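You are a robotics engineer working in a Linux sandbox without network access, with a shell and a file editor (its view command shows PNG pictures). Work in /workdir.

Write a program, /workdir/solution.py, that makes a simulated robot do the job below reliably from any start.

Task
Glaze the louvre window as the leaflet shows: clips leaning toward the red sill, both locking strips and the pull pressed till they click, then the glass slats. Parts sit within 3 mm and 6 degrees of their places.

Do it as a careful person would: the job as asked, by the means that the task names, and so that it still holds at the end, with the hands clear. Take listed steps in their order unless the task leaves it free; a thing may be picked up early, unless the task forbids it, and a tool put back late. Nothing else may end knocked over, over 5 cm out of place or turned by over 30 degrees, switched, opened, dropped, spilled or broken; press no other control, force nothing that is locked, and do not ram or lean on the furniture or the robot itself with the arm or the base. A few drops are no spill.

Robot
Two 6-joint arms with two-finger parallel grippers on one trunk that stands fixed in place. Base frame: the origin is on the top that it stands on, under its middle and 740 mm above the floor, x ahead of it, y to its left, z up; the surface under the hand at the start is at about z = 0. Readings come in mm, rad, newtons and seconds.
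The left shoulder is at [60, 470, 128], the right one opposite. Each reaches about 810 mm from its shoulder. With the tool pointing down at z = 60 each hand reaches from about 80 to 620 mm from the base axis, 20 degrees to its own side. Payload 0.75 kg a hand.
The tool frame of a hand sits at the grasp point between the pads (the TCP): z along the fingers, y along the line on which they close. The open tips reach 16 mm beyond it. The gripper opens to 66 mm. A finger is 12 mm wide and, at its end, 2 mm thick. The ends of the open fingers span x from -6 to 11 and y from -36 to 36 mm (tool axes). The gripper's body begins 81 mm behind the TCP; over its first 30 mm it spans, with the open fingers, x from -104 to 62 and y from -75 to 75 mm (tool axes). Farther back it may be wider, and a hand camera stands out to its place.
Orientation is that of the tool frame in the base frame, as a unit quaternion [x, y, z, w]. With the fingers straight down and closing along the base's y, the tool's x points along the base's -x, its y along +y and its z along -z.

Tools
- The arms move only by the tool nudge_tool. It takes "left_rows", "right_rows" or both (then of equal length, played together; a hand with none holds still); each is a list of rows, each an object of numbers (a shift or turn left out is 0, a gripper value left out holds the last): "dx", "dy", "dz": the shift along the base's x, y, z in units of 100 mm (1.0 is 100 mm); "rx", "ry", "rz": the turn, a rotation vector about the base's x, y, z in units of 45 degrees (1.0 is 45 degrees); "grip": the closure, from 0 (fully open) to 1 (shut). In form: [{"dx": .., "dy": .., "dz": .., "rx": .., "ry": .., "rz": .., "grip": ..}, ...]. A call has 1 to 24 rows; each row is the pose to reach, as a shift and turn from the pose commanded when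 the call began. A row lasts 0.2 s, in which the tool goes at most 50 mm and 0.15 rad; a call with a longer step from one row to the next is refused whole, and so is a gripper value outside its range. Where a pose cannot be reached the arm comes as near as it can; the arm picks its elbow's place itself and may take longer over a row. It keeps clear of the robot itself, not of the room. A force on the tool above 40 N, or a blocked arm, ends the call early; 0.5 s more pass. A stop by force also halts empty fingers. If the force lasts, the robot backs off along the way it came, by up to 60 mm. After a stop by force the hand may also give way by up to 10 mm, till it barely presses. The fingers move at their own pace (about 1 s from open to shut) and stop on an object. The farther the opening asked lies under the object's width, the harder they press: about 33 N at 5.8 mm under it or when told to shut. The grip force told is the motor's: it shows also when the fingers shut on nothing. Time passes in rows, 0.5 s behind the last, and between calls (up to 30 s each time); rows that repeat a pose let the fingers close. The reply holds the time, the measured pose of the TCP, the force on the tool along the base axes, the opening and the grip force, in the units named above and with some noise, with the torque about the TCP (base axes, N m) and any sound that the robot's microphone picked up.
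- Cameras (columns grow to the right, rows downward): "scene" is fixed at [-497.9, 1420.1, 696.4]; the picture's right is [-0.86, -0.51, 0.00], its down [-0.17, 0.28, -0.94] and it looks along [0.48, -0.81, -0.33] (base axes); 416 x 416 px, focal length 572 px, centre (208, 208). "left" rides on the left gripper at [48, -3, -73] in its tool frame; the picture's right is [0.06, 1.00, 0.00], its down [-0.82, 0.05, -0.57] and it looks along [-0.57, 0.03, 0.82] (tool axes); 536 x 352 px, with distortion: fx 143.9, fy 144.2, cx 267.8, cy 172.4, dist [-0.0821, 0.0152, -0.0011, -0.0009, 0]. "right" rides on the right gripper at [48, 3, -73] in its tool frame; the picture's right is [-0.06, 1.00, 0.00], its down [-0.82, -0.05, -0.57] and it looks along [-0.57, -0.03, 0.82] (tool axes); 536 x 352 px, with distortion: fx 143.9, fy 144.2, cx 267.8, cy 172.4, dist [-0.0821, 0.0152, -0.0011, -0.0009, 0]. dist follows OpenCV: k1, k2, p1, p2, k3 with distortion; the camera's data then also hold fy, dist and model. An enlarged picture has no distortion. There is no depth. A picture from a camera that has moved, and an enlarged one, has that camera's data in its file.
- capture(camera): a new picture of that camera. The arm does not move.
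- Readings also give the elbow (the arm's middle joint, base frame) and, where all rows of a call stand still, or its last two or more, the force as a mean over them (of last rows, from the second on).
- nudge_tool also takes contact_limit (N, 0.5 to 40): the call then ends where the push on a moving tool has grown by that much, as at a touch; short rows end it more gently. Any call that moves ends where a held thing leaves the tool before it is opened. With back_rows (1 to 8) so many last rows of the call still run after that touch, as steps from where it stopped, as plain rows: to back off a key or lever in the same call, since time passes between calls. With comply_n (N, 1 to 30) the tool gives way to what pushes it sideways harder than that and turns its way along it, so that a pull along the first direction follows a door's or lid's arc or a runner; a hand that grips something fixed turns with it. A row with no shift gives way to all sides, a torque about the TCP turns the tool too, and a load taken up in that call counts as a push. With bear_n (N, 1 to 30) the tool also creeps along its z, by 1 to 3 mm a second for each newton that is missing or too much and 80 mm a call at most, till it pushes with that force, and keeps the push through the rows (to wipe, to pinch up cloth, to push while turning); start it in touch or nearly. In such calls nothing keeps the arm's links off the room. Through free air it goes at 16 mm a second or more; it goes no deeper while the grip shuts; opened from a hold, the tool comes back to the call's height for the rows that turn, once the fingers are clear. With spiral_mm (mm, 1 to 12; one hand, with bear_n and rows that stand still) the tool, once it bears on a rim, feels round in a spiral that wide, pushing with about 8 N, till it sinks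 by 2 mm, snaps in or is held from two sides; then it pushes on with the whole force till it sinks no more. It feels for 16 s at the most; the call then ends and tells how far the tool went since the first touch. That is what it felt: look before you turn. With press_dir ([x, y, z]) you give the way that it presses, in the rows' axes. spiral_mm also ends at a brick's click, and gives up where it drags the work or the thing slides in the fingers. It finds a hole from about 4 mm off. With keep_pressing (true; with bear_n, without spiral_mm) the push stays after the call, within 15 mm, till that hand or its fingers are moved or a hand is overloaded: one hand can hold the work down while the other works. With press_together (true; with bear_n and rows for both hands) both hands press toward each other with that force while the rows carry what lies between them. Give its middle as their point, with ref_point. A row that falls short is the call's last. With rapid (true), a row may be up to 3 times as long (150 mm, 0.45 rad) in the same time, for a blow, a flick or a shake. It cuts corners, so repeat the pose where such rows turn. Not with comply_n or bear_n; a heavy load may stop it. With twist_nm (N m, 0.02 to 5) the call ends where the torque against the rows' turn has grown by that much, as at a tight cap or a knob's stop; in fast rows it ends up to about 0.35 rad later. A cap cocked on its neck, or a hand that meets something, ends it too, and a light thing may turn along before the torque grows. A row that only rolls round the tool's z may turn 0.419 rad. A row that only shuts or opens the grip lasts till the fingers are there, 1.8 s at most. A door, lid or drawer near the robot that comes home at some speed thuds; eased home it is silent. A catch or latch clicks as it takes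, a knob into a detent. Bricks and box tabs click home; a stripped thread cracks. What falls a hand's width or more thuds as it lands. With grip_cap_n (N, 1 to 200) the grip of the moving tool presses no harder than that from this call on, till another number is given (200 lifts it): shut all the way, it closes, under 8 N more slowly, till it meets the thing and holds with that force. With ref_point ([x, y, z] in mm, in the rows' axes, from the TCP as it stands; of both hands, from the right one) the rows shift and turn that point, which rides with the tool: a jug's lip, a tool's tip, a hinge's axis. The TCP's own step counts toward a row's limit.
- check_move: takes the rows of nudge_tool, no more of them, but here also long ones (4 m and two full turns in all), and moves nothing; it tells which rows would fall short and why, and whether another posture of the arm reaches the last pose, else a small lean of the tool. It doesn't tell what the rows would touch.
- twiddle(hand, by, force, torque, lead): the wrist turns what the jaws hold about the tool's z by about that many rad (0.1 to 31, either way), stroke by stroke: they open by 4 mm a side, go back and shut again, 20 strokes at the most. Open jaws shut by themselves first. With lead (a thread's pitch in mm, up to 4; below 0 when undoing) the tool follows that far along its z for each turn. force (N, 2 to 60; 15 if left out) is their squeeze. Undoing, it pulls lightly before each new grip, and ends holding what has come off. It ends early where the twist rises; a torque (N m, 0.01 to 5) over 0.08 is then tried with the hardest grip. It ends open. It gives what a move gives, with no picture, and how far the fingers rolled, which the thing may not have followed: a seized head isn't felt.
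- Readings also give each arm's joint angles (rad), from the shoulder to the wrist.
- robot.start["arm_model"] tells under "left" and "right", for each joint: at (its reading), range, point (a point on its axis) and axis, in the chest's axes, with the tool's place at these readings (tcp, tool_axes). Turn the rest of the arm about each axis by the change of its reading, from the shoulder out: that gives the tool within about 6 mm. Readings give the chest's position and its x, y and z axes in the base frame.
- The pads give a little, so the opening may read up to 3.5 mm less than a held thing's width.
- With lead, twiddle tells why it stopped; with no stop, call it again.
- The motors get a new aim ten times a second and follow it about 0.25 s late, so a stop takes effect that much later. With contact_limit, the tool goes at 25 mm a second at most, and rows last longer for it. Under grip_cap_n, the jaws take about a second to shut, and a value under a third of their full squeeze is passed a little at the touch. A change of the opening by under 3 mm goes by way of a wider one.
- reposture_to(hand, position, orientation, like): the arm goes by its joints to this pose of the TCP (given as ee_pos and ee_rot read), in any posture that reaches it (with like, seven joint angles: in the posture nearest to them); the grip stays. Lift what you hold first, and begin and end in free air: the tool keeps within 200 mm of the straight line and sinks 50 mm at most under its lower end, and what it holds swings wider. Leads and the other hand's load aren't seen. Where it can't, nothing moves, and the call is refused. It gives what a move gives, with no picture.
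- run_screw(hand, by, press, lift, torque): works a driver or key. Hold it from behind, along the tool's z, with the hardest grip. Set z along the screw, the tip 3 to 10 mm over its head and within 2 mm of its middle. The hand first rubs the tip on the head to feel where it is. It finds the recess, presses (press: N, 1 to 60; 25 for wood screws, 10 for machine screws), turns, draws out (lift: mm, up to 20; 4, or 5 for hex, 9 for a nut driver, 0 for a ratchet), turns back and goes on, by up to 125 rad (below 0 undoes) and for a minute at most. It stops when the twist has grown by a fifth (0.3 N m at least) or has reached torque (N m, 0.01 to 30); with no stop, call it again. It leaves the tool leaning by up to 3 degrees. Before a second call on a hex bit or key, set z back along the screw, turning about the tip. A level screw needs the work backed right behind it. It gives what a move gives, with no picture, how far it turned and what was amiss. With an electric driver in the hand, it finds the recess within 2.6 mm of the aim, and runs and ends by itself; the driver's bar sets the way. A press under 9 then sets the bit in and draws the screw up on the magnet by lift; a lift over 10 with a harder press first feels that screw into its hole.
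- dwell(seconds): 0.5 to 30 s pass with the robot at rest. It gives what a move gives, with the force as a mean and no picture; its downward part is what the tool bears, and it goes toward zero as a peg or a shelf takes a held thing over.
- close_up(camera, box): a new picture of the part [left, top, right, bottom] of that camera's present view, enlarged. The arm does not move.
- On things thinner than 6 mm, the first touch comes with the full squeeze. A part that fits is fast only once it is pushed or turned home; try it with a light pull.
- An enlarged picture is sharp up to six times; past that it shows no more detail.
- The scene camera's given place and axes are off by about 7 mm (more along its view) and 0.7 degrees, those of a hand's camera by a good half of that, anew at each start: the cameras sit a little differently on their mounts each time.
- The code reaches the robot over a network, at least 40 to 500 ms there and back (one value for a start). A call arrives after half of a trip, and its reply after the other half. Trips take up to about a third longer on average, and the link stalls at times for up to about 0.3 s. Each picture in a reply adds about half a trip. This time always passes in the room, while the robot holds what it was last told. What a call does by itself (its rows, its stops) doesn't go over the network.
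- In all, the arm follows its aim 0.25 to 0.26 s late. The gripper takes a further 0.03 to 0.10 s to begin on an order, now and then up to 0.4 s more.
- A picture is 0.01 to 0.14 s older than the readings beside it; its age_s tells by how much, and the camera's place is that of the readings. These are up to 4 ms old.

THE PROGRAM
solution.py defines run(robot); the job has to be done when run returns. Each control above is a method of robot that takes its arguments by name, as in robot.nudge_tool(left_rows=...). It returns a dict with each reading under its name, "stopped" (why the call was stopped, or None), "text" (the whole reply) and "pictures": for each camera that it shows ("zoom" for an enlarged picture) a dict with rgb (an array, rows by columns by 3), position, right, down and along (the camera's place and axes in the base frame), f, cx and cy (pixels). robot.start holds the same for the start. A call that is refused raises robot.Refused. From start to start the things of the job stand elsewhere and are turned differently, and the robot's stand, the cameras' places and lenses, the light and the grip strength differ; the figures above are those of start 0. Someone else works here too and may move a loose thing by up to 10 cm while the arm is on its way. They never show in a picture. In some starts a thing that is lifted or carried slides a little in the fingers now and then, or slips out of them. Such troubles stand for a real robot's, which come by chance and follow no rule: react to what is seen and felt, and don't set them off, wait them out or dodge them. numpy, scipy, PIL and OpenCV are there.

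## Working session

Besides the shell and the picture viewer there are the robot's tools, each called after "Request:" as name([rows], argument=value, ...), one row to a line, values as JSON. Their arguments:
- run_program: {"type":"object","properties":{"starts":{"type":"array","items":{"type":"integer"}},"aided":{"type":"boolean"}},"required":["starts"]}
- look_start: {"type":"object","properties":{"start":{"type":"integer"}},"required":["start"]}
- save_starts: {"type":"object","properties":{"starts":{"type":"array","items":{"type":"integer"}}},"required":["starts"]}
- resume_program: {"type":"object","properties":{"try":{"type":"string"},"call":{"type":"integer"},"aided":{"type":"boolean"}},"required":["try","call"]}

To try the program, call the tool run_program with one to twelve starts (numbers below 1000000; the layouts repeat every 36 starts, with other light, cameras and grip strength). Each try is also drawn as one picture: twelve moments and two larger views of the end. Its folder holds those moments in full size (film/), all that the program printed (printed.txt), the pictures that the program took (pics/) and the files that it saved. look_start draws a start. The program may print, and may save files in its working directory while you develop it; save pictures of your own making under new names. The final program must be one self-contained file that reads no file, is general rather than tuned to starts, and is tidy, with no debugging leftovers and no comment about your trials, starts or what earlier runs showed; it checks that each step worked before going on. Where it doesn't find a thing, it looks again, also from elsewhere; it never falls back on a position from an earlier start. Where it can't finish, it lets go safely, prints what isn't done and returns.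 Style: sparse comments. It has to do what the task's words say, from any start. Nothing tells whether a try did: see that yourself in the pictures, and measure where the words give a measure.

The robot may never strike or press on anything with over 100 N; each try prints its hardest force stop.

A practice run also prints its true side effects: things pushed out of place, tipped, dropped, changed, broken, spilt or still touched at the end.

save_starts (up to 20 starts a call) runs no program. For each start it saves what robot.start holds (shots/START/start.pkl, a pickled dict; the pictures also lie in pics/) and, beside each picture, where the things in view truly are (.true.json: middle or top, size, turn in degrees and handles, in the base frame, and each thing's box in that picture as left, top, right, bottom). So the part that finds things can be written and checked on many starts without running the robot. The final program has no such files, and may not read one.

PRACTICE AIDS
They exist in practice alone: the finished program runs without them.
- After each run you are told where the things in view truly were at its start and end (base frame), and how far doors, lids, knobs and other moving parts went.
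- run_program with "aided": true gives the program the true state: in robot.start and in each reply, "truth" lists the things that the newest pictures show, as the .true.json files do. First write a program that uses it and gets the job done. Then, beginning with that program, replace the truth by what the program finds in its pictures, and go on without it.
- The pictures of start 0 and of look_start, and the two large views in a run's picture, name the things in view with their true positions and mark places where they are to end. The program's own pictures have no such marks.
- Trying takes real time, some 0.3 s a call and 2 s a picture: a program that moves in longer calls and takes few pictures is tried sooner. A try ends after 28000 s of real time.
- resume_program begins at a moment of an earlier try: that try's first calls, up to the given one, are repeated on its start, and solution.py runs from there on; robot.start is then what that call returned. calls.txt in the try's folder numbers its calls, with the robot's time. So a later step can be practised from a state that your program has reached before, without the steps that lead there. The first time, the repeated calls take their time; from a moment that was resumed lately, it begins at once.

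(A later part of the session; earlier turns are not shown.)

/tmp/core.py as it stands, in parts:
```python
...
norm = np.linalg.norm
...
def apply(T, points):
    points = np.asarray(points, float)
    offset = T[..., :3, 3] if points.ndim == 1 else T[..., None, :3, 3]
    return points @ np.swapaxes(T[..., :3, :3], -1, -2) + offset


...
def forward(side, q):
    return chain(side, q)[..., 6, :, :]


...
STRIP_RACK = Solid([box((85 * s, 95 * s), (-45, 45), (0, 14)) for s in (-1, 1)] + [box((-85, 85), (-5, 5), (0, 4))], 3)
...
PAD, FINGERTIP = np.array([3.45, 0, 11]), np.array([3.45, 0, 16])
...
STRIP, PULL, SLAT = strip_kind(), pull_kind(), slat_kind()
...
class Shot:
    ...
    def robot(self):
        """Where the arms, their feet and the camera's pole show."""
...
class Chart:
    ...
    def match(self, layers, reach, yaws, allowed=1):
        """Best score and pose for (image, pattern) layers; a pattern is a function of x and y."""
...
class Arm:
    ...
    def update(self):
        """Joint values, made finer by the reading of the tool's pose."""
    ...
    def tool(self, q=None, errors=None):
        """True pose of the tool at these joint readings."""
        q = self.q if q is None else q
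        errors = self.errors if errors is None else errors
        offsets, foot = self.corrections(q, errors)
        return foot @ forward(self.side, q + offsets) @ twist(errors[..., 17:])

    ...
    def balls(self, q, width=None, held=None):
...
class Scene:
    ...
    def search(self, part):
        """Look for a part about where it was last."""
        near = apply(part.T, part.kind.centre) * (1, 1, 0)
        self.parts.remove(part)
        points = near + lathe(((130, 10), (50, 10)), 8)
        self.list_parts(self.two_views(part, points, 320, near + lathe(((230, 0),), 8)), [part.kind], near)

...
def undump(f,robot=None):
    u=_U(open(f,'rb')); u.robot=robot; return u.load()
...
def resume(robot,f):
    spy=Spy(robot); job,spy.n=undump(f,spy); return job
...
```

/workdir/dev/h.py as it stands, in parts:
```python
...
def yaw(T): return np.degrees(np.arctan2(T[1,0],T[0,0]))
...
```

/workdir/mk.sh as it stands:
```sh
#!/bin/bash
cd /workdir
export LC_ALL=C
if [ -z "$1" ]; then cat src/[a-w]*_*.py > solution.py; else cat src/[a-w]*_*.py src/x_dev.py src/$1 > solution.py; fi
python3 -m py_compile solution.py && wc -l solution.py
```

View /workdir/v/a.png

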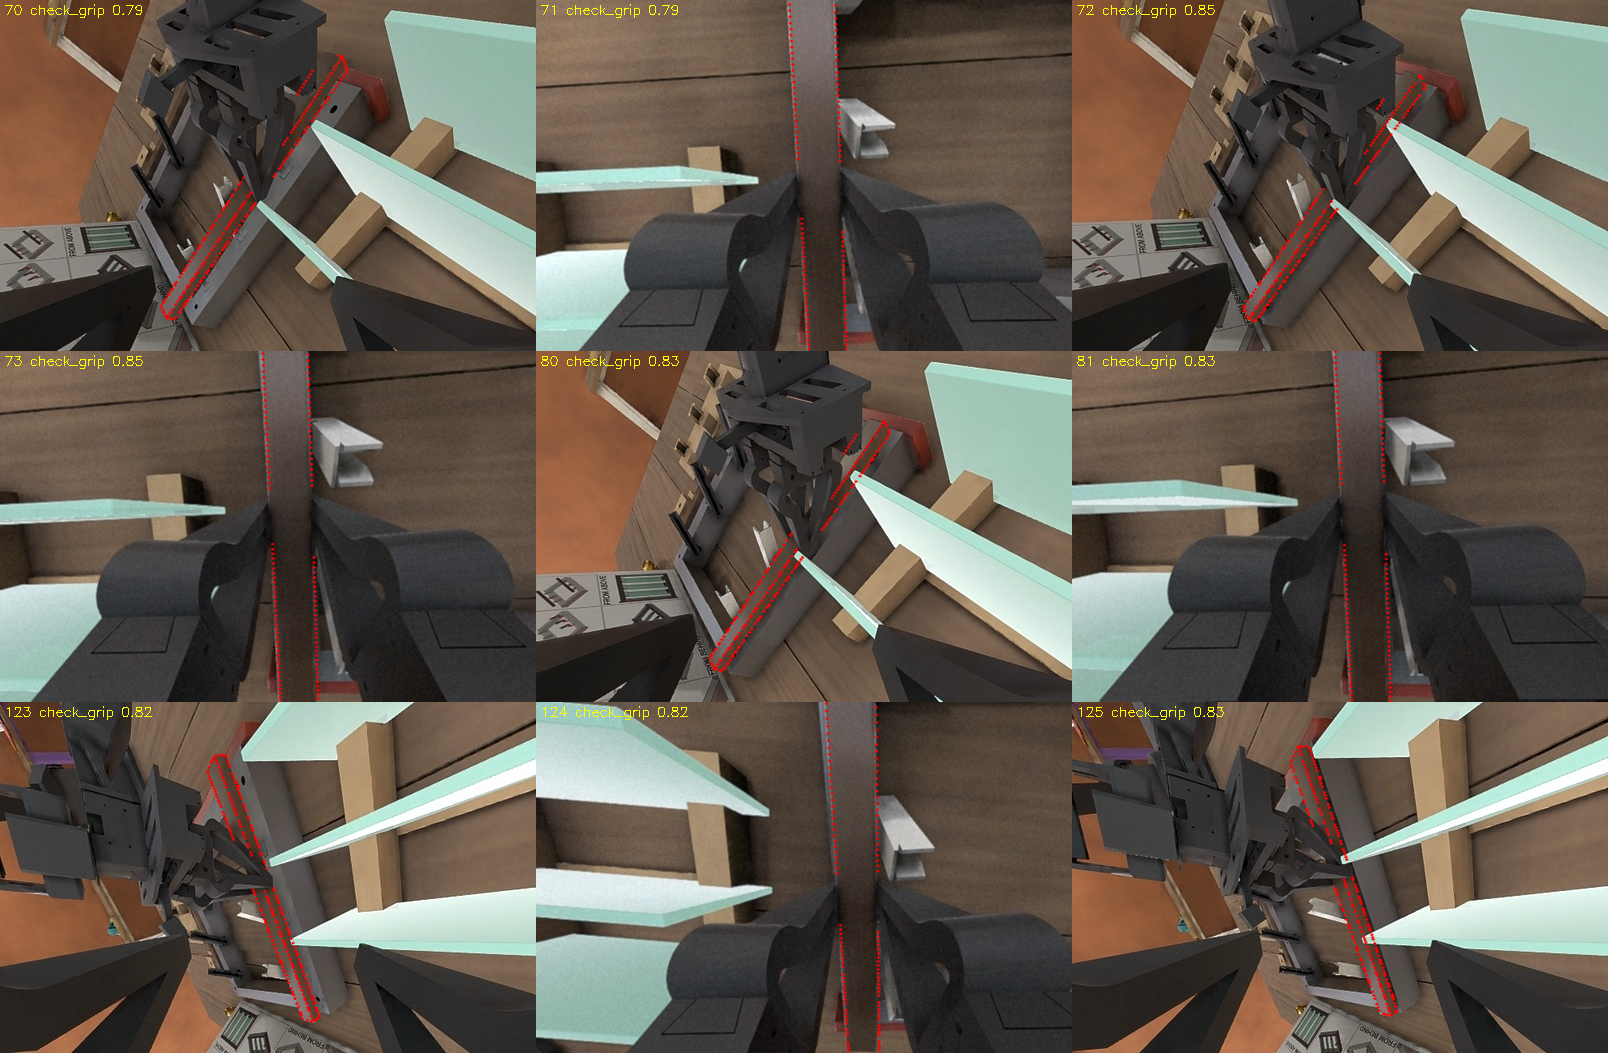

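```bash
cd /workdir && cat > dev/u4.py <<'E'
import re,glob,numpy as np
for f in sorted(glob.glob('/workdir/runs/02[4-7]*/log.txt')):
    L=open(f).read().split('\n'); src=None
    for i,l in enumerate(L):
        if l.startswith('> pick'): src='pick'
        if l.startswith('> hand_over'): src='hand'
        if l.startswith('   examine'): src=None
        if 'seek strip' in l: seek=l
        if 'fit approach strip' in l: app=l
        if l.startswith('   plan'): plan=l
        if l.startswith('   bring'): br=l
        m=re.match(r'> insert #\d+ t\d+ cpu\d+ (\w+) ([67])$',l)
        if m and src:
            j=next(j for j in range(i,i+30) if 'check_grip strip' in L[j] and float(L[j].split()[4])>.62 or j==i+29)
            n=0
            for k in range(i+1,len(L)):
                if L[k].startswith(('> ','END')): break
                n+='tips' in L[k]
            print(f.split('/')[-2][:12],m[1][0],m[2],src,'n',n,'|',re.search(r'd (\[.*?\]) (\[.*?\])',L[j])[0] if 'check' in L[j] else '','| seek z',re.search(r'\[(.*?)\]',seek)[1].split()[2],'app dz',re.search(r'd \[(.*?)\]',app)[1].split()[2],'|',re.sub(' +',' ',plan)[5:50],re.sub(' +',' ',br)[6:])
            src=None
E
python3 dev/u4.py
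```

```text
024_start77 l 6 pick n 2 | d [-1.92  0.85  0.93] [-0.33 -1.69 -0.14] | seek z 16.4 app dz 2.72 |  1.7 left [ 0. 28. 8.] [-0. -0. -1.] 21 34  left [1.32]
024_start77 l 7 hand n 9 | d [-3.59 -0.26  1.71] [-0.83 -0.14 -0.05] | seek z 17. app dz -9.84 |  7.9 right [ 0. 29. 8.] [-0. -0.64 -0.77] 21   left [2.69]
024_start78 l 6 pick n 2 | d [ 0.45  2.03 -1.86] [ 1.1  -1.14 -0.33] | seek z 14.1 app dz 1.44 |  2.4 left [ 0. 29. 8.] [-0. -0.34 -0.94] 21 3  left [2.17]
024_start78 l 7 hand n 2 | d [0.33 1.9  3.28] [ 0.62 -0.47 -0.16] | seek z 8.1 app dz -7.67 |  7.7 right [0. 8. 8.] [-0. -0.64 -0.77] 21 34  left [2.31]
024_start78 l 7 hand n 0 | d [ 0.61 -0.51  3.71] [-1.    1.15  0.12] | seek z 8.1 app dz -2.96 |  7.7 right [0. 8. 8.] [-0. -0.64 -0.77] 21 34  left [1.56]
024_start82 r 6 pick n 2 | d [0.24 0.35 0.65] [-0.2   0.19  0.55] | seek z 16.1 app dz 1.05 |  5.2 right [ 0. 29. 8.] [-0. -0.34 -0.94] 21   right [5.11]
024_start82 r 7 pick n 2 | d [-0.06 -2.83 -0.3 ] [-0.82  2.71 -0.09] | seek z 14.3 app dz 7.77 |  1.7 right [ 0. 28. 8.] [-0. -0. -1.] 21 34  right [1.3]
024_start83 r 6 pick n 9 | d [ 1.07 -1.01 -0.66] [-0.   -0.04 -0.45] | seek z 13.9 app dz 5.82 |  2.8 right [ 0. 29. 8.] [-0. -0.5 -0.87] 21 3  right [2.54]
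024_start83 l 6 hand n 2 | d [-1.98  0.95  2.72] [1.83 1.8  1.08] | seek z 13.9 app dz -2.2 |  2.8 right [ 0. 29. 8.] [-0. -0.5 -0.87] 21 3  left [3.04]
024_start83 r 7 pick n 3 | d [ 0.84  1.12 -1.69] [-0.26 -3.17  0.41] | seek z 17.4 app dz 3.78 |  1.6 right [ -0. -28. 8.] [ 0. 0. -1.] 21 34  right [1.04]
024_start84 r 6 pick n 2 | d [ 0.09 -1.85 -2.76] [ 0.22 -2.86 -0.07] | seek z 15.2 app dz 4.33 |  2.5 right [ -0. -35. 8.] [ 0. 0.17 -0.98] 21  right [1.78]
024_start84 l 7 hand n 2 | d [ 0.31 -3.4   1.67] [ 0.95  0.73 -0.39] | seek z 12.1 app dz -4.75 |  7.2 right [ -3. -24. 6.] [-1. -0. -0.] 12 25  left [1.51]
024_start87 l 6 hand n 2 | d [-2.56 -0.98 -3.9 ] [ 0.69 -2.23 -0.07] | seek z 13.7 app dz -2.14 |  8.3 right [0. 1. 7.] [-0. -0.71 -0.71] 21 34  left [3.52]
024_start87 l 7 hand n 2 | d [-1.94  0.31  2.55] [-0.06 -1.94  0.31] | seek z 9.7 app dz -1.95 |  6.6 right [0. 1. 4.] [-0. -0.26 0.97] 21 34  left [1.61]
024_start90 l 6 pick n 2 | d [-0.08  0.01  1.  ] [0.74 0.7  0.11] | seek z 14.8 app dz 6.18 |  2.1 left [ 0. 28. 8.] [-0. -0.17 -0.98] 21 3  left [2.47]
024_start90 l 6 hand n 2 | d [ 0.26 -3.35  1.19] [-0.08 -0.46  0.28] | seek z 14.8 app dz -0.48 |  2.1 left [ 0. 28. 8.] [-0. -0.17 -0.98] 21 3  left [2.08]
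024_start90 r 7 pick n 2 | d [ 0.45  0.   -4.21] [ 0.26  1.07 -0.49] | seek z 17.6 app dz 3.11 |  6.0 right [ 0. 15. 8.] [-0. -0.64 -0.77] 21   right [6.47 inf]
024_start91 l 6 hand n 5 | d [-0.37 -0.24  0.75] [ 2.22 -0.64  0.5 ] | seek z 8.6 app dz -5.51 |  8.8 right [-0. -1. 7.] [ 0. 0.71 -0.71] 21 3  left [3.75]
024_start91 l 6 hand n 2 | d [-0.7   0.25  1.58] [ 0.3   0.29 -0.25] | seek z 8.6 app dz 1.59 |  8.8 right [-0. -1. 7.] [ 0. 0.71 -0.71] 21 3  left [3.16]
024_start99 l 6 hand n 4 | d [-1.12 -0.36  4.07] [ 0.3   0.   -0.04] | seek z 14.4 app dz -3.65 |  7.4 right [0. 1. 7.] [-0. -0.71 -0.71] 21 34  left [2.72]
024_start99 l 6 hand n 0 | d [-1.5  -0.13 -1.01] [2.4  1.31 0.28] | seek z 14.4 app dz -2.91 |  7.4 right [0. 1. 7.] [-0. -0.71 -0.71] 21 34  left [1.46]
024_start99 r 7 pick n 2 | d [ 3.71  0.37 -0.12] [-0.14  0.82 -0.23] | seek z 16.6 app dz 2.21 |  3.0 right [ 0. 28. 8.] [-0. -0. -1.] 21 34  right [1.34]
026_start90 r 6 pick n 2 | d [ 0.07  0.39 -1.87] [ 0.26 -0.24  0.33] | seek z 17.5 app dz 8.55 |  2.7 right [ 0. 36. 8.] [-0. -0.34 -0.94] 21   right [2.51]
026_start90 l 7 pick n 2 | d [ 0.41 -2.99 -2.37] [-0.16  2.33 -0.39] | seek z 17.1 app dz 8.9 |  2.6 left [ 0. 29. 8.] [-0. -0.34 -0.94] 21 3  left [2.51]
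027_start109 l 6 pick n 4 | d [-3.46  0.64 -2.32] [-0.18 -0.05  0.22] | seek z 15.2 app dz 6.9 |  2.3 left [ 0. 35. 8.] [-0. -0.17 -0.98] 21 3  left [1.92]
027_start109 r 7 pick n 2 | d [-3.6  -0.18  2.5 ] [0.39 2.44 0.18] | seek z 16.5 app dz 3.41 |  2.0 right [-0. 28. 8.] [ 0. 0.17 -0.98] 21 3  right [1.44]
027_start113 r 6 pick n 2 | d [ 2.55 -0.58 -1.93] [ 0.34 -0.37  0.27] | seek z 14.5 app dz 4.04 |  2.5 right [ 0. 28. 8.] [-0. -0.17 -0.98] 21   right [2.32]
027_start113 l 7 hand n 2 | d [-2.63 -0.54  1.71] [0.94 0.6  0.03] | seek z 12.6 app dz -6.73 |  7.9 right [ 0. 29. 8.] [-0. -0.64 -0.77] 21   left [2.72]
027_start114 l 6 pick n 2 | d [ 0.06  1.2  -1.3 ] [ 0.8  -1.13 -0.38] | seek z 14.5 app dz 3.38 |  2.8 left [ 0. 29. 8.] [-0. -0.5 -0.87] 21 34  left [2.71]
027_start114 l 7 hand n 15 | d [-0.47  6.85  3.43] [ 0.72 -3.17 -0.19] | seek z 15.7 app dz 1.18 |  7.5 right [0. 8. 8.] [-0. -0.64 -0.77] 21 34  left [2.8]
027_start114 l 7 hand n 4 | d [0.69 1.49 1.54] [-0.31 -0.01 -0.41] | seek z 15.7 app dz 1.38 |  7.5 right [0. 8. 8.] [-0. -0.64 -0.77] 21 34  left [1.12]
027_start118 r 6 pick n 2 | d [-0.28 -0.05 -5.83] [ 0.63  0.06 -0.41] | seek z 16.5 app dz 8.03 |  6.2 right [ 0. 15. 8.] [-0. -0.5 -0.87] 21 3  right [ 6.69 12.96]
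027_start118 r 7 pick n 2 | d [-0.31 -2.92 -1.29] [0.44 1.41 0.39] | seek z 16.1 app dz 7.57 |  1.9 right [ 0. 28. 8.] [-0. -0. -1.] 21 34  right [1.46]
027_start119 r 6 pick n 10 | d [ 0.39 -0.6   5.25] [ 0.98 -1.51  0.12] | seek z 16.9 app dz -0.54 |  4.3 right [ -0. -29. 8.] [ 0. 0.5 -0.87] 21   right [3.92]
027_start119 r 6 hand n 2 | d [ 3.65 -0.3   2.96] [-0.71  0.17 -0.19] | seek z 16.9 app dz -0.31 |  4.3 right [ -0. -29. 8.] [ 0. 0.5 -0.87] 21   right [2.96]
027_start119 r 7 pick n 2 | d [ 4.69  0.2  -2.5 ] [ 0.16  0.69 -0.04] | seek z 15.3 app dz 9.56 |  1.6 right [ 0. 28. 8.] [-0. -0. -1.] 21 34  right [1.41]
027_start120 r 6 pick n 2 | d [-0.33 -5.08 -0.23] [ 0.54 -1.06 -0.1 ] | seek z 16.1 app dz 3.26 |  2.6 right [ -0. -35. 8.] [ 0. 0.17 -0.98] 21  right [2.09]
027_start120 l 7 hand n 3 | d [ 0.41 -1.45 -1.16] [ 0.43  0.88 -0.1 ] | seek z 12.2 app dz -2.37 |  10.4 right [ 0. 58. 7.] [-0. -0.77 -0.64] 21  left [5.05]
027_start123 l 6 hand n 3 | d [ 2.36 -0.15  4.06] [0.51 0.82 0.08] | seek z 15.6 app dz -6.55 |  9.0 right [0. 1. 7.] [-0. -0.71 -0.71] 21 34  left [4.21]
027_start123 r 7 pick n 2 | d [ 2.86 -0.05 -2.41] [ 0.37  0.61 -0.33] | seek z 5.6 app dz -5.71 |  6.7 right [ 0. 49. 8.] [-0. -0.17 -0.98] 21   right [2.4]
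027_start126 l 6 pick n 2 | d [-0.08  1.52 -0.38] [ 6.43 -0.91 -0.42] | seek z 15.2 app dz 4.36 |  2.1 left [ 0. 35. 8.] [-0. -0.17 -0.98] 21 3  left [1.61]
027_start126 l 7 hand n 2 | d [0.16 0.84 2.08] [-1.96 -0.05  0.28] | seek z 9.9 app dz -4.49 |  8.5 right [ 0. 58. 7.] [-0. -0.77 -0.64] 21   left [2.25]
027_start127 l 6 hand n 2 | d [0.82 0.54 3.04] [-0.71  0.24 -0.06] | seek z 16.1 app dz -8.26 |  7.2 right [ 0. 16. 7.] [-0. -0.77 -0.64] 21   left [2.06]
027_start127 r 7 pick n 3 | d [ 1.  -0.4 -3. ] [-0.47  0.34 -0.71] | seek z 10.3 app dz 3.3 |  2.3 right [ -0. -29. 8.] [ 0. 0.34 -0.94] 21  right [1.85]
027_start135 l 6 hand n 2 | d [-3.34  0.21 -1.48] [-0.9   1.53  0.66] | seek z 16. app dz -4.39 |  7.5 right [0. 1. 7.] [-0. -0.71 -0.71] 21 34  left [3.21]
027_start135 r 7 pick n 2 | d [-2.73 -0.26  0.61] [0.62 0.48 0.05] | seek z 14.9 app dz 4.92 |  1.9 right [ 0. 28. 8.] [-0. -0. -1.] 21 34  right [2.25]
```

```bash
cd /workdir && grep -h "holder STRIP" runs/027*/log.txt; grep -A9 "seek strip" runs/027_start119/log.txt | head -12 | cut -c1-140;  grep -A9 "seek strip" runs/027_start118/log.txt | head -12 | cut -c1-140; cd dev; cat > u5.py <<'E'
from h import *
for s in (109,113,114,118,119,120,123,126,127,135):
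    job,n=undump(f'/workdir/runs/027_start{s}/k6.pkl')
    r=[T for so,T in job.furniture if so is STRIP_RACK]
    print(s,[(T[:3,3].round(),round(yaw(T))) for T in r],[(p.T[:3,3].round(),round(yaw(p.T))) for p in job.parts if p.kind is STRIP])
E
OMP_NUM_THREADS=1 python3 u5.py
```

```text
   holder STRIP_RACK 0.05 [303. -88.]
   holder STRIP_RACK 0.15 [303. -86.]
   holder STRIP_RACK 0.18 [361. -84.]
   holder STRIP_RACK 0.07 [291. 216.]
   holder STRIP_RACK 0.07 [ 356. -333.]
   holder STRIP_RACK 0.40 [ 359. -133.]
   holder STRIP_RACK 0.20 [ 351. -132.]
   holder STRIP_RACK 0.06 [301. -87.]
   holder STRIP_RACK 0.18 [358. -84.]
   holder STRIP_RACK 0.06 [308. 519.]
   seek strip 0.85 [ 354.  -359.6   16.9] tilt 2 low 6.7 pic 66
   plan 4.3 right [ -0. -29.   8.] [ 0.    0.5  -0.87] 21 34
   #372 r approach w33.7 z54.7 miss [-0.6  1.4 -0.4] [-0.2  0.3 -0. ] F [-11.  -4.   0.]
   fit approach strip q 0.88 d [ 2.48  1.43 -0.54] [ 0.21  0.37 -0.06] pic 68
   #374 r grasp w33.7 z36.2 miss [ 0.   0.3 -0.1] [ 0.1  0.1 -0. ] F [ 2. -0.  4.]
   #375 r settle w33.7 z28.9 miss [0.6 0.2 0.4] [ 0.  -0.1  0.1] F [11.  2. -2.]
   #376 r grasp w33.7 z14.8 miss [-0.   0.3 -0.8] [-0.1 -0.2 -0.1] F [ 3. -0.  3.]
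   width 20.0 of 21.0
   #378 r back_off w20.0 z64.3 miss [ 0.2 -0.  -0.4] [-0.  -0.2  0.1] F [ 0.  0. -6.]
   bring right [3.92]
--
   seek strip 0.89 [ 353.4 -305.2   15.3] tilt 1 low 5.2 pic 129
   seek strip 0.91 [ 356.9 -261.3   16.5] tilt 1 low 5.1 pic 59
   plan 6.2 right [ 0. 15.  8.] [-0.   -0.5  -0.87] 21 34
   #261 r approach w34.1 z55.3 miss [-1.2  0.3 -0.6] [ 0.1  0.1 -0. ] F [-1. -4.  1.]
   fit approach strip q 0.89 d [-1.3  -0.96  8.03] [ 0.44  2.41 -0.19] pic 61
   #263 r grasp w34.1 z45.5 miss [-0.2 -0.9 -0.5] [ 0.   0.1 -0.2] F [-6. -5. -0.]
   #264 r settle w34.1 z38.3 miss [0.2 0.7 0. ] [-0.1  0.1  0.1] F [-5. -4.  2.]
   #265 r grasp w34.1 z25.3 miss [1.  0.7 0.1] [-0.2 -0.1 -0.2] F [-3. -2.  2.]
   width 20.0 of 21.0
   #267 r back_off w20.0 z75.2 miss [ 0.3 -0.2 -0. ] [ 0.1  0.  -0.1] F [ 0.  1. -6.]
   bring right [ 6.69 12.96]
--
   seek strip 0.95 [ 357.  -207.8   16.1] tilt 0 low 6.1 pic 69
109 [] [(array([304., -60.,  16.]), 89), (array([ 303., -114.,   17.]), 89)]
113 [(array([303., -86.,   0.]), -1)] [(array([ 399., -109.,   14.]), 91), (array([303., -58.,  12.]), 89)]
114 [(array([361., -84.,   0.]), 0)] [(array([361., -56.,  15.]), 90), (array([ 602., -215.,    8.]), 110)]
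118 [] [(array([ 357., -208.,   15.]), 90), (array([ 357., -262.,   11.]), 90)]
119 [] [(array([ 356., -358.,   15.]), 90), (array([ 356., -305.,   16.]), 90)]
120 [(array([ 359., -133.,    0.]), 0)] [(array([265., -95.,  16.]), 88), (array([ 365., -204.,   13.]), 81)]
123 [(array([ 351., -132.,    0.]), 1)] [(array([ 353., -159.,   14.]), 91), (array([306., -51.,  13.]), -84)]
126 [] [(array([ 300., -113.,   16.]), 90), (array([299., -59.,  12.]), 90)]
127 [(array([358., -84.,   0.]), 0)] [(array([ 357., -110.,   15.]), 90), (array([ 148., -311.,    9.]), 72)]
135 [] [(array([ 364., -159.,   15.]), 91), (array([ 362., -105.,   16.]), 91)]
```

```bash
cd /workdir && grep  "holder SLAT\|holder PULL" runs/027*/log.txt | cut -c6-; for s in 113 126; do grep -B7 -A3 "frame is not where" runs/027_start$s/log.txt | cut -c1-140; echo; done;
```

```text
027_start109/log.txt:   holder SLAT_RACK 0.34 [275. 459.]
027_start109/log.txt:   holder PULL_RACK 0.53 [ 428. -154.]
027_start113/log.txt:   holder SLAT_RACK 0.26 [278. 462.]
027_start113/log.txt:   holder PULL_RACK 0.67 [ 429. -152.]
027_start114/log.txt:   holder SLAT_RACK 0.26 [321. 465.]
027_start114/log.txt:   holder PULL_RACK 0.54 [ 488. -148.]
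027_start118/log.txt:   holder SLAT_RACK 0.32 [323. 320.]
027_start118/log.txt:   holder PULL_RACK 0.52 [ 484. -301.]
027_start119/log.txt:   holder SLAT_RACK 0.30 [316. 219.]
027_start119/log.txt:   holder PULL_RACK 0.66 [ 482. -397.]
027_start120/log.txt:   holder SLAT_RACK 0.32 [326. 417.]
027_start120/log.txt:   holder PULL_RACK 0.38 [ 486. -192.]
027_start123/log.txt:   holder SLAT_RACK 0.29 [308. 412.]
027_start123/log.txt:   holder PULL_RACK 0.51 [ 478. -196.]
027_start126/log.txt:   holder SLAT_RACK 0.32 [269. 462.]
027_start126/log.txt:   holder PULL_RACK 0.62 [ 428. -152.]
027_start127/log.txt:   holder SLAT_RACK 0.31 [325. 464.]
027_start127/log.txt:   holder PULL_RACK 0.54 [ 484. -150.]
027_start135/log.txt:   holder SLAT_RACK 0.27 [325. 413.]
027_start135/log.txt:   holder PULL_RACK 0.64 [ 488. -197.]
> insert #112 t232 cpu42 right 2
   sight right True 0.83 [-0.76 -0.57 -0.61 -0.48  0.31  0.28]
   #115 r insert w13.9 z96.6 miss [ 0.   0.4 -0.1] [-0.   0.1  0. ] F [0. 2. 4.]
   sight left False 0.52 [ 0.15  0.36  1.14  0.32 -0.08 -0.18]
   sight right True 0.89 [ 0.57  0.7  -0.37  0.06 -0.06 -0.01]
   sight left False 0.52 [-0.08  0.81  0.86  0.39 -0.08 -0.19]
   sight right True 0.89 [ 0.24  0.06 -0.02  0.02 -0.06 -0.07]
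!!  the frame is not where it was
> recover #118 t245 cpu43
   #120 r back_off w13.9 z146.8 miss [-0.6  0.3  2.1] [ 0.2 -0.2  0.3] F [ 1.  7. -4.]
   regain 0.79 0 0 [-1.21 -2.01  0.02  0.    0.    0.01]

> insert #96 t204 cpu43 left 1
   sight left True 0.86 [ 1.2   0.53 -0.01  0.03 -0.27 -0.16]
   #99 l insert w14.1 z105.4 miss [ 0.2 -0.5  0.3] [-0.  -0.   0.2] F [ 0. -1.  4.]
   sight right False 0.50 [ 0.46 -0.05  1.07  0.07 -0.04  0.06]
   sight left True 0.91 [ 0.38  0.8  -0.35 -0.07 -0.17 -0.06]
   sight right False 0.51 [ 0.69 -0.16  1.42  0.08 -0.04  0.05]
   sight left True 0.91 [ 0.46  0.1  -0.13 -0.01 -0.17 -0.01]
!!  the frame is not where it was
> recover #102 t216 cpu44
   #104 l back_off w14.1 z152.3 miss [ 0.2  0.2 -0.7] [0.1 0.2 0.4] F [-1.  0. -4.]
   regain 0.90 0 0 [-0.43  0.12  0.01 -0.    0.    0.07]
--
   bring left [2.31]
> insert #114 t237 cpu46 left 1
   #118 l insert w14.1 z109.8 miss [ 0.2  0.1 -0.2] [-0.1 -0.1 -0. ] F [ 1. -1.  4.]
   sight right False 0.50 [ 0.03  0.44 -0.05 -0.07 -0.12  0.03]
   sight left True 0.92 [ 0.74 -0.1  -0.01 -0.04  0.03 -0.03]
   sight right False 0.49 [ 0.2   0.02 -0.13 -0.08 -0.14  0.04]
   sight left True 0.86 [-0.04 -0.22 -0.05 -0.05  0.01 -0.01]
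!!  the frame is not where it was
> recover #121 t255 cpu47
   #123 l back_off w14.1 z157.5 miss [ 0.  -0.4 -0.5] [-0.  -0.   0.1] F [-1. -1. -5.]
   regain 0.89 0 0 [ 0.16 -0.13  0.01 -0.    0.   -0.05]
```

```bash
cd /workdir && grep "^   #197" runs/027_start135/log.txt; ls runs/027_start135 runs/027_start135/pics | head -40; sed -n 194,200p runs/027_start135/calls.txt | cut -c1-400; sed -n 100,170p src/a_geo.py
```

```text
   #197 nudge_tool | stopped in row 18 (left hand): the arm was blocked (hand on the other arm); the commanded pose is now the measured one | stopped in row 18 (left hand): the arm was blocked (hand on the other arm); the commanded pose is now the measured one
runs/027_start135:
calls.txt
film
film.png
k0.pkl
k1.pkl
k10.pkl
k11.pkl
k2.pkl
k3.pkl
k4.pkl
k5.pkl
k6.pkl
k7.pkl
k8.pkl
k9.pkl
log.txt
moves.pkl
pics
pics.pkl
printed.txt
solution.py

runs/027_start135/pics:
000_left.json
000_left.png
000_right.json
000_right.png
000_scene.json
000_scene.png
004_zoom.json
004_zoom.png
007_zoom.json
007_zoom.png
009_zoom.json
009_zoom.png
012_zoom.json
012_zoom.png
014_zoom.json
014_zoom.png
194 414.8 s nudge_tool
195 414.9 s close_up
196 417.1 s nudge_tool
197 421.7 s nudge_tool
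198 422.5 s reposture_to
199 423.5 s reposture_to
200 427.3 s nudge_tool

def spread(mm, degrees):
    """Standard deviations of a pose: three shifts, three turns."""
    return np.r_[np.ones(3) * mm, np.ones(3) * np.radians(degrees)]


DOWN = ry(180)

# ---------------------------------------------------------------- arm kinematics

LINKS = np.array([(0, 0, 0), (0, 0, 0), (59.55, 0, 300), (0, 0, 200), (0, 0, 100), (0, 0, 0)])
AXES = (2, 1, 1, 2, 1, 2)
WRIST_TO_TCP = 199.8
LOWEST = np.array([-2.6, -1.3, .42, -2.95, .2, -2.97])
HIGHEST = np.array([2.6, 1.16, 2.95, 2.95, 2.12, 2.97])
MASSES = ((1, .79, (20, 0, 210)), (2, .32, (0, 0, 105)), (3, .41, (0, 0, 55)),
          (4, .12, (0, 0, 45)), (5, .75, (-12, 0, 110)))


def shoulder(side):
    return np.array([60., 470 * side, 128])


def chain(side, q):
    """Frames of the six joints and of the tool."""
    T, frames = pose(p=shoulder(side)), []
    for k in range(6):
        joint = spin(AXES[k], q[..., k])
        joint[..., :3, 3] = LINKS[k]
        T = T @ joint
        frames.append(T)
    return np.stack(frames + [T @ shift(z=WRIST_TO_TCP)], -3)


def forward(side, q):
    return chain(side, q)[..., 6, :, :]


def inverse(side, T):
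    w = T[..., :3, 3] - WRIST_TO_TCP * T[..., :3, 2] - shoulder(side)
    upper, lower, kink = np.hypot(59.55, 300), 300, np.arctan2(59.55, 300)
    bend = np.arccos(np.clip(((w * w).sum(-1) - upper ** 2 - lower ** 2) / (2 * upper * lower), -1, 1))
    q1 = np.arctan2(w[..., 1], w[..., 0])
    q2 = (np.arctan2(np.hypot(w[..., 0], w[..., 1]), w[..., 2]) - kink
          - np.arctan2(lower * np.sin(bend), upper + lower * np.cos(bend)))
    q3 = bend + kink
    M = np.swapaxes(spin(2, q1) @ spin(1, q2 + q3), -1, -2)[..., :3, :3] @ T[..., :3, :3]
    return np.stack([q1, q2, q3, np.arctan2(M[..., 1, 2], M[..., 0, 2]),
                     np.arccos(np.clip(M[..., 2, 2], -1, 1)), np.arctan2(M[..., 2, 1], -M[..., 2, 0])], -1)


def slack(q):
    """Least distance of a posture from the joint limits."""
    return np.minimum(q - LOWEST, HIGHEST - q).min(-1)


def jacobian(side, q):
    F = chain(side, q)
    axes = np.array([F[k, :3, AXES[k]] for k in range(6)])
    return np.c_[np.cross(axes, F[6, :3, 3] - F[:6, :3, 3]), axes].T


def gravity(side, q, load=0.):
    """Torque (N m) of the arm's weight and its load about each joint."""
    F, torque = chain(side, q), np.zeros(q.shape)
    for link, mass, centre in MASSES + ((6, load, (0, 0, 35)),):
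        at = apply(F[..., link, :, :], centre)
        for k in range(1, min(link, 5) + 1):
            arm, axis = at - F[..., k, :3, 3], F[..., k, :3, AXES[k]]
            torque[..., k] += 9.81e-3 * mass * (arm[..., 0] * axis[..., 1] - arm[..., 1] * axis[..., 0])
    return torque
```

```bash
cd /workdir/dev && cat > c1.py <<'E'
from h import *
job,n=undump('/workdir/runs/027_start135/k4.pkl'); L,R=job.arms
M=undump('/workdir/runs/027_start135/moves.pkl')
print(len(M))
for i,m in enumerate(M):
    p=forward(1 if m[0]=='left' else -1,m[3])[:3,3]
    if m[0]=='right' and m[5] and abs(apply(R.tool(m[3]),PAD)[2]-88)<3: print(i,m[0],m[3],p.round())
E
OMP_NUM_THREADS=1 python3 c1.py; grep -A12 "^   #197" ../runs/027_start135/log.txt | cut -c1-140; ls ../runs/027_start135/film
```

```text
214
76 right [ 0.93  0.8   0.86  0.41  1.83 -2.15] [291. -31.  97.]
   #197 nudge_tool | stopped in row 18 (left hand): the arm was blocked (hand on the other arm); the commanded pose is now the measured one 
!!  the left arm stopped: stopped in row 18 (left hand): the arm was blocked (hand on the other arm); the commanded pose is now the measured
   sight left True 0.86 [-1.32 -0.56  1.82  0.25  0.12 -0.29]
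   sight right True 0.76 [-0.6   1.05 -0.34  0.21  0.11  0.06]
   fit check_grip black clip q 0.81 d [0.36 0.19 0.33] [-0.81  0.32 -0.91] pic 47
   tips [[12.2, -2.3, 22.8]]
   #203 r enter_pegs w13.9 z84.2 miss [ 0.9 -0.   1.1] [0.1 0.1 0.2] F [ 1. -2. -4.]
   #204 r settle w13.9 z79.1 miss [ 0.5 -0.2 -0.5] [ 0.  -0.   0.1] F [-2. -3.  2.]
   #205 r enter_pegs w13.9 z72.3 miss [-0.1  0.   0.2] [ 0.  -0.1  0.1] F [-1. -0.  3.]
   heights [17.16]
   #206 r insert w13.9 z55.1 miss [0.1 0.3 3. ] [ 0.  -0.1  0.1] F [6. 8. 9.]
   heights [-0.06]
   #207 r insert w13.9 z55.1 miss [-0.   0.1  0. ] [ 0.  0. -0.] F [6. 8. 0.]
00_0s.png
01_39s.png
02_91s.png
03_137s.png
04_199s.png
05_286s.png
06_359s.png
07_498s.png
08_690s.png
09_902s.png
10_1004s.png
11_1121s.png
```

```bash
cd /workdir && cat mkres.sh; cat src/x_res.py; cat > src/x_tmp.py <<'E'

def run(robot):
    job = resume(robot, '/workdir/runs/027_start135/k3.pkl')
    job.rig.reading = robot.start
    for a in job.arms: a.update()
    L, R = job.arms
    print(L.q.tolist(), R.q.tolist())
    (a, ra), (b, rb) = L.balls(L.q), R.balls(R.q)
    d = norm(a[:, None] - b, axis=2) - ra[:, None] - rb
    print(d.min(), np.unravel_index(d.argmin(), d.shape), len(a), L.tool()[:3, 3], R.tool()[:3, 3])
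    robot.close_up(camera='scene', box=[120, 60, 340, 280])
    robot.capture(camera='left'); robot.capture(camera='right')
E
./mk.sh x_tmp.py
```

```text
#!/bin/bash
cd /workdir; sed "s/RUN/$1/; s/FROM/$2/g; s/TO)/$3)/" src/x_res.py > src/x_tmp.py; ./mk.sh x_tmp.py; grep "== mark k$2 " runs/$1/log.txt
def run(robot):
    spy_on(); checkpoints()
    job=resume(robot,'/workdir/runs/RUN/kFROM.pkl')
    try:
        for k in range(FROM,TO): job.fill(k)
        job.finish(); print('done',job.rig.clicks)
    finally:
        LOG('cpu',time.process_time()); finish()
2221 solution.py
```

Request:
resume_program(try="027_start135", call=197)

```text
start 135: the program ran to its end; ended at 422 s after 3 calls; force stops 0; side effects: louvre black3 is still touched; picture: runs/028_start135/film.png
truly, at the start (base frame, mm): louvre window frame middle [353.0, 87.0, 20.0], turned -92.0 degrees; slat clip middle [425.0, -422.0, 11.0], turned 33.0 degrees; slat clip middle [541.0, -232.0, 11.0], turned -158.0 degrees; slat clip middle [495.0, -360.0, 11.0], turned -26.0 degrees; slat clip middle [225.0, -409.0, 11.0], turned -27.0 degrees; slat clip middle [38.0, -249.0, 11.0], turned -47.0 degrees; slat clip middle [278.0, -265.0, 14.0], turned -25.0 degrees; glass slat middle [255.0, 415.0, 51.0], turned -90.0 degrees; glass slat middle [315.0, 415.0, 51.0], turned -90.0 degrees; glass slat middle [375.0, 415.0, 51.0], turned -90.0 degrees; locking strip middle [355.0, -108.0, 16.0], turned -90.0 degrees; locking strip middle [355.0, -162.0, 16.0], turned -90.0 degrees; brass pull middle [395.0, -298.0, 21.0], turned -142.0 degrees; leaflet middle [665.0, 21.0, 133.0], turned -99.0 degrees
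truly, at the end (base frame, mm): louvre window frame middle [353.0, 87.0, 20.0], turned -92.0 degrees; slat clip middle [367.0, 205.0, 52.0], turned -92.0 degrees; slat clip middle [442.0, 203.0, 52.0], turned -92.0 degrees; slat clip middle [292.0, 207.0, 52.0], turned -92.0 degrees; slat clip middle [225.0, -409.0, 11.0], turned -27.0 degrees; slat clip middle [38.0, -249.0, 11.0], turned -47.0 degrees; slat clip middle [284.0, -41.0, 75.0], turned -91.0 degrees; glass slat middle [255.0, 415.0, 51.0], turned -90.0 degrees; glass slat middle [315.0, 415.0, 51.0], turned -90.0 degrees; glass slat middle [375.0, 415.0, 51.0], turned -90.0 degrees; locking strip middle [355.0, -108.0, 16.0], turned -90.0 degrees; locking strip middle [355.0, -162.0, 16.0], turned -90.0 degrees; brass pull middle [395.0, -298.0, 21.0], turned -142.0 degrees; leaflet middle [665.0, 21.0, 133.0], turned -99.0 degrees
[-1.2835755882042645, 0.10477280468051088, 2.0862676728586833, 1.4868949204445443, 0.6812629555880049, -2.912965074573288] [0.9263580769453579, 0.8096090128275635, 0.8763843086027862, 0.39111549002777524, 1.8577198249463722, -2.1640246062765534]
6.005694706232511 (np.int64(34), np.int64(60)) 77 [315.63  78.71 141.92] [290.37 -33.18  89.84]
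```

```bash
cd /workdir; ls; wc -l src/*; cat mk.sh mkres.sh
```

```text
__pycache__
dev
mk.sh
mkres.sh
mont.py
pics
runs
shots
solution.py
src
start0
summ.py
v
   170 src/a_geo.py
   188 src/b_shapes.py
   113 src/c_kinds.py
   318 src/d_vision.py
   144 src/dz_find.py
   268 src/e_arm.py
   139 src/f_rig.py
   150 src/g_plan.py
   197 src/h_job.py
   423 src/i_job.py
    40 src/x_ctl.py
    99 src/x_dev.py
    43 src/x_e1.py
    25 src/x_e2.py
    31 src/x_e3.py
    32 src/x_e4.py
    21 src/x_foot.py
     7 src/x_full.py
    45 src/x_meas.py
     8 src/x_res.py
    42 src/x_survey.py
    12 src/x_tmp.py
  2515 total
#!/bin/bash
cd /workdir
export LC_ALL=C
if [ -z "$1" ]; then cat src/[a-w]*_*.py > solution.py; else cat src/[a-w]*_*.py src/x_dev.py src/$1 > solution.py; fi
python3 -m py_compile solution.py && wc -l solution.py
#!/bin/bash
cd /workdir; sed "s/RUN/$1/; s/FROM/$2/g; s/TO)/$3)/" src/x_res.py > src/x_tmp.py; ./mk.sh x_tmp.py; grep "== mark k$2 " runs/$1/log.txt
```

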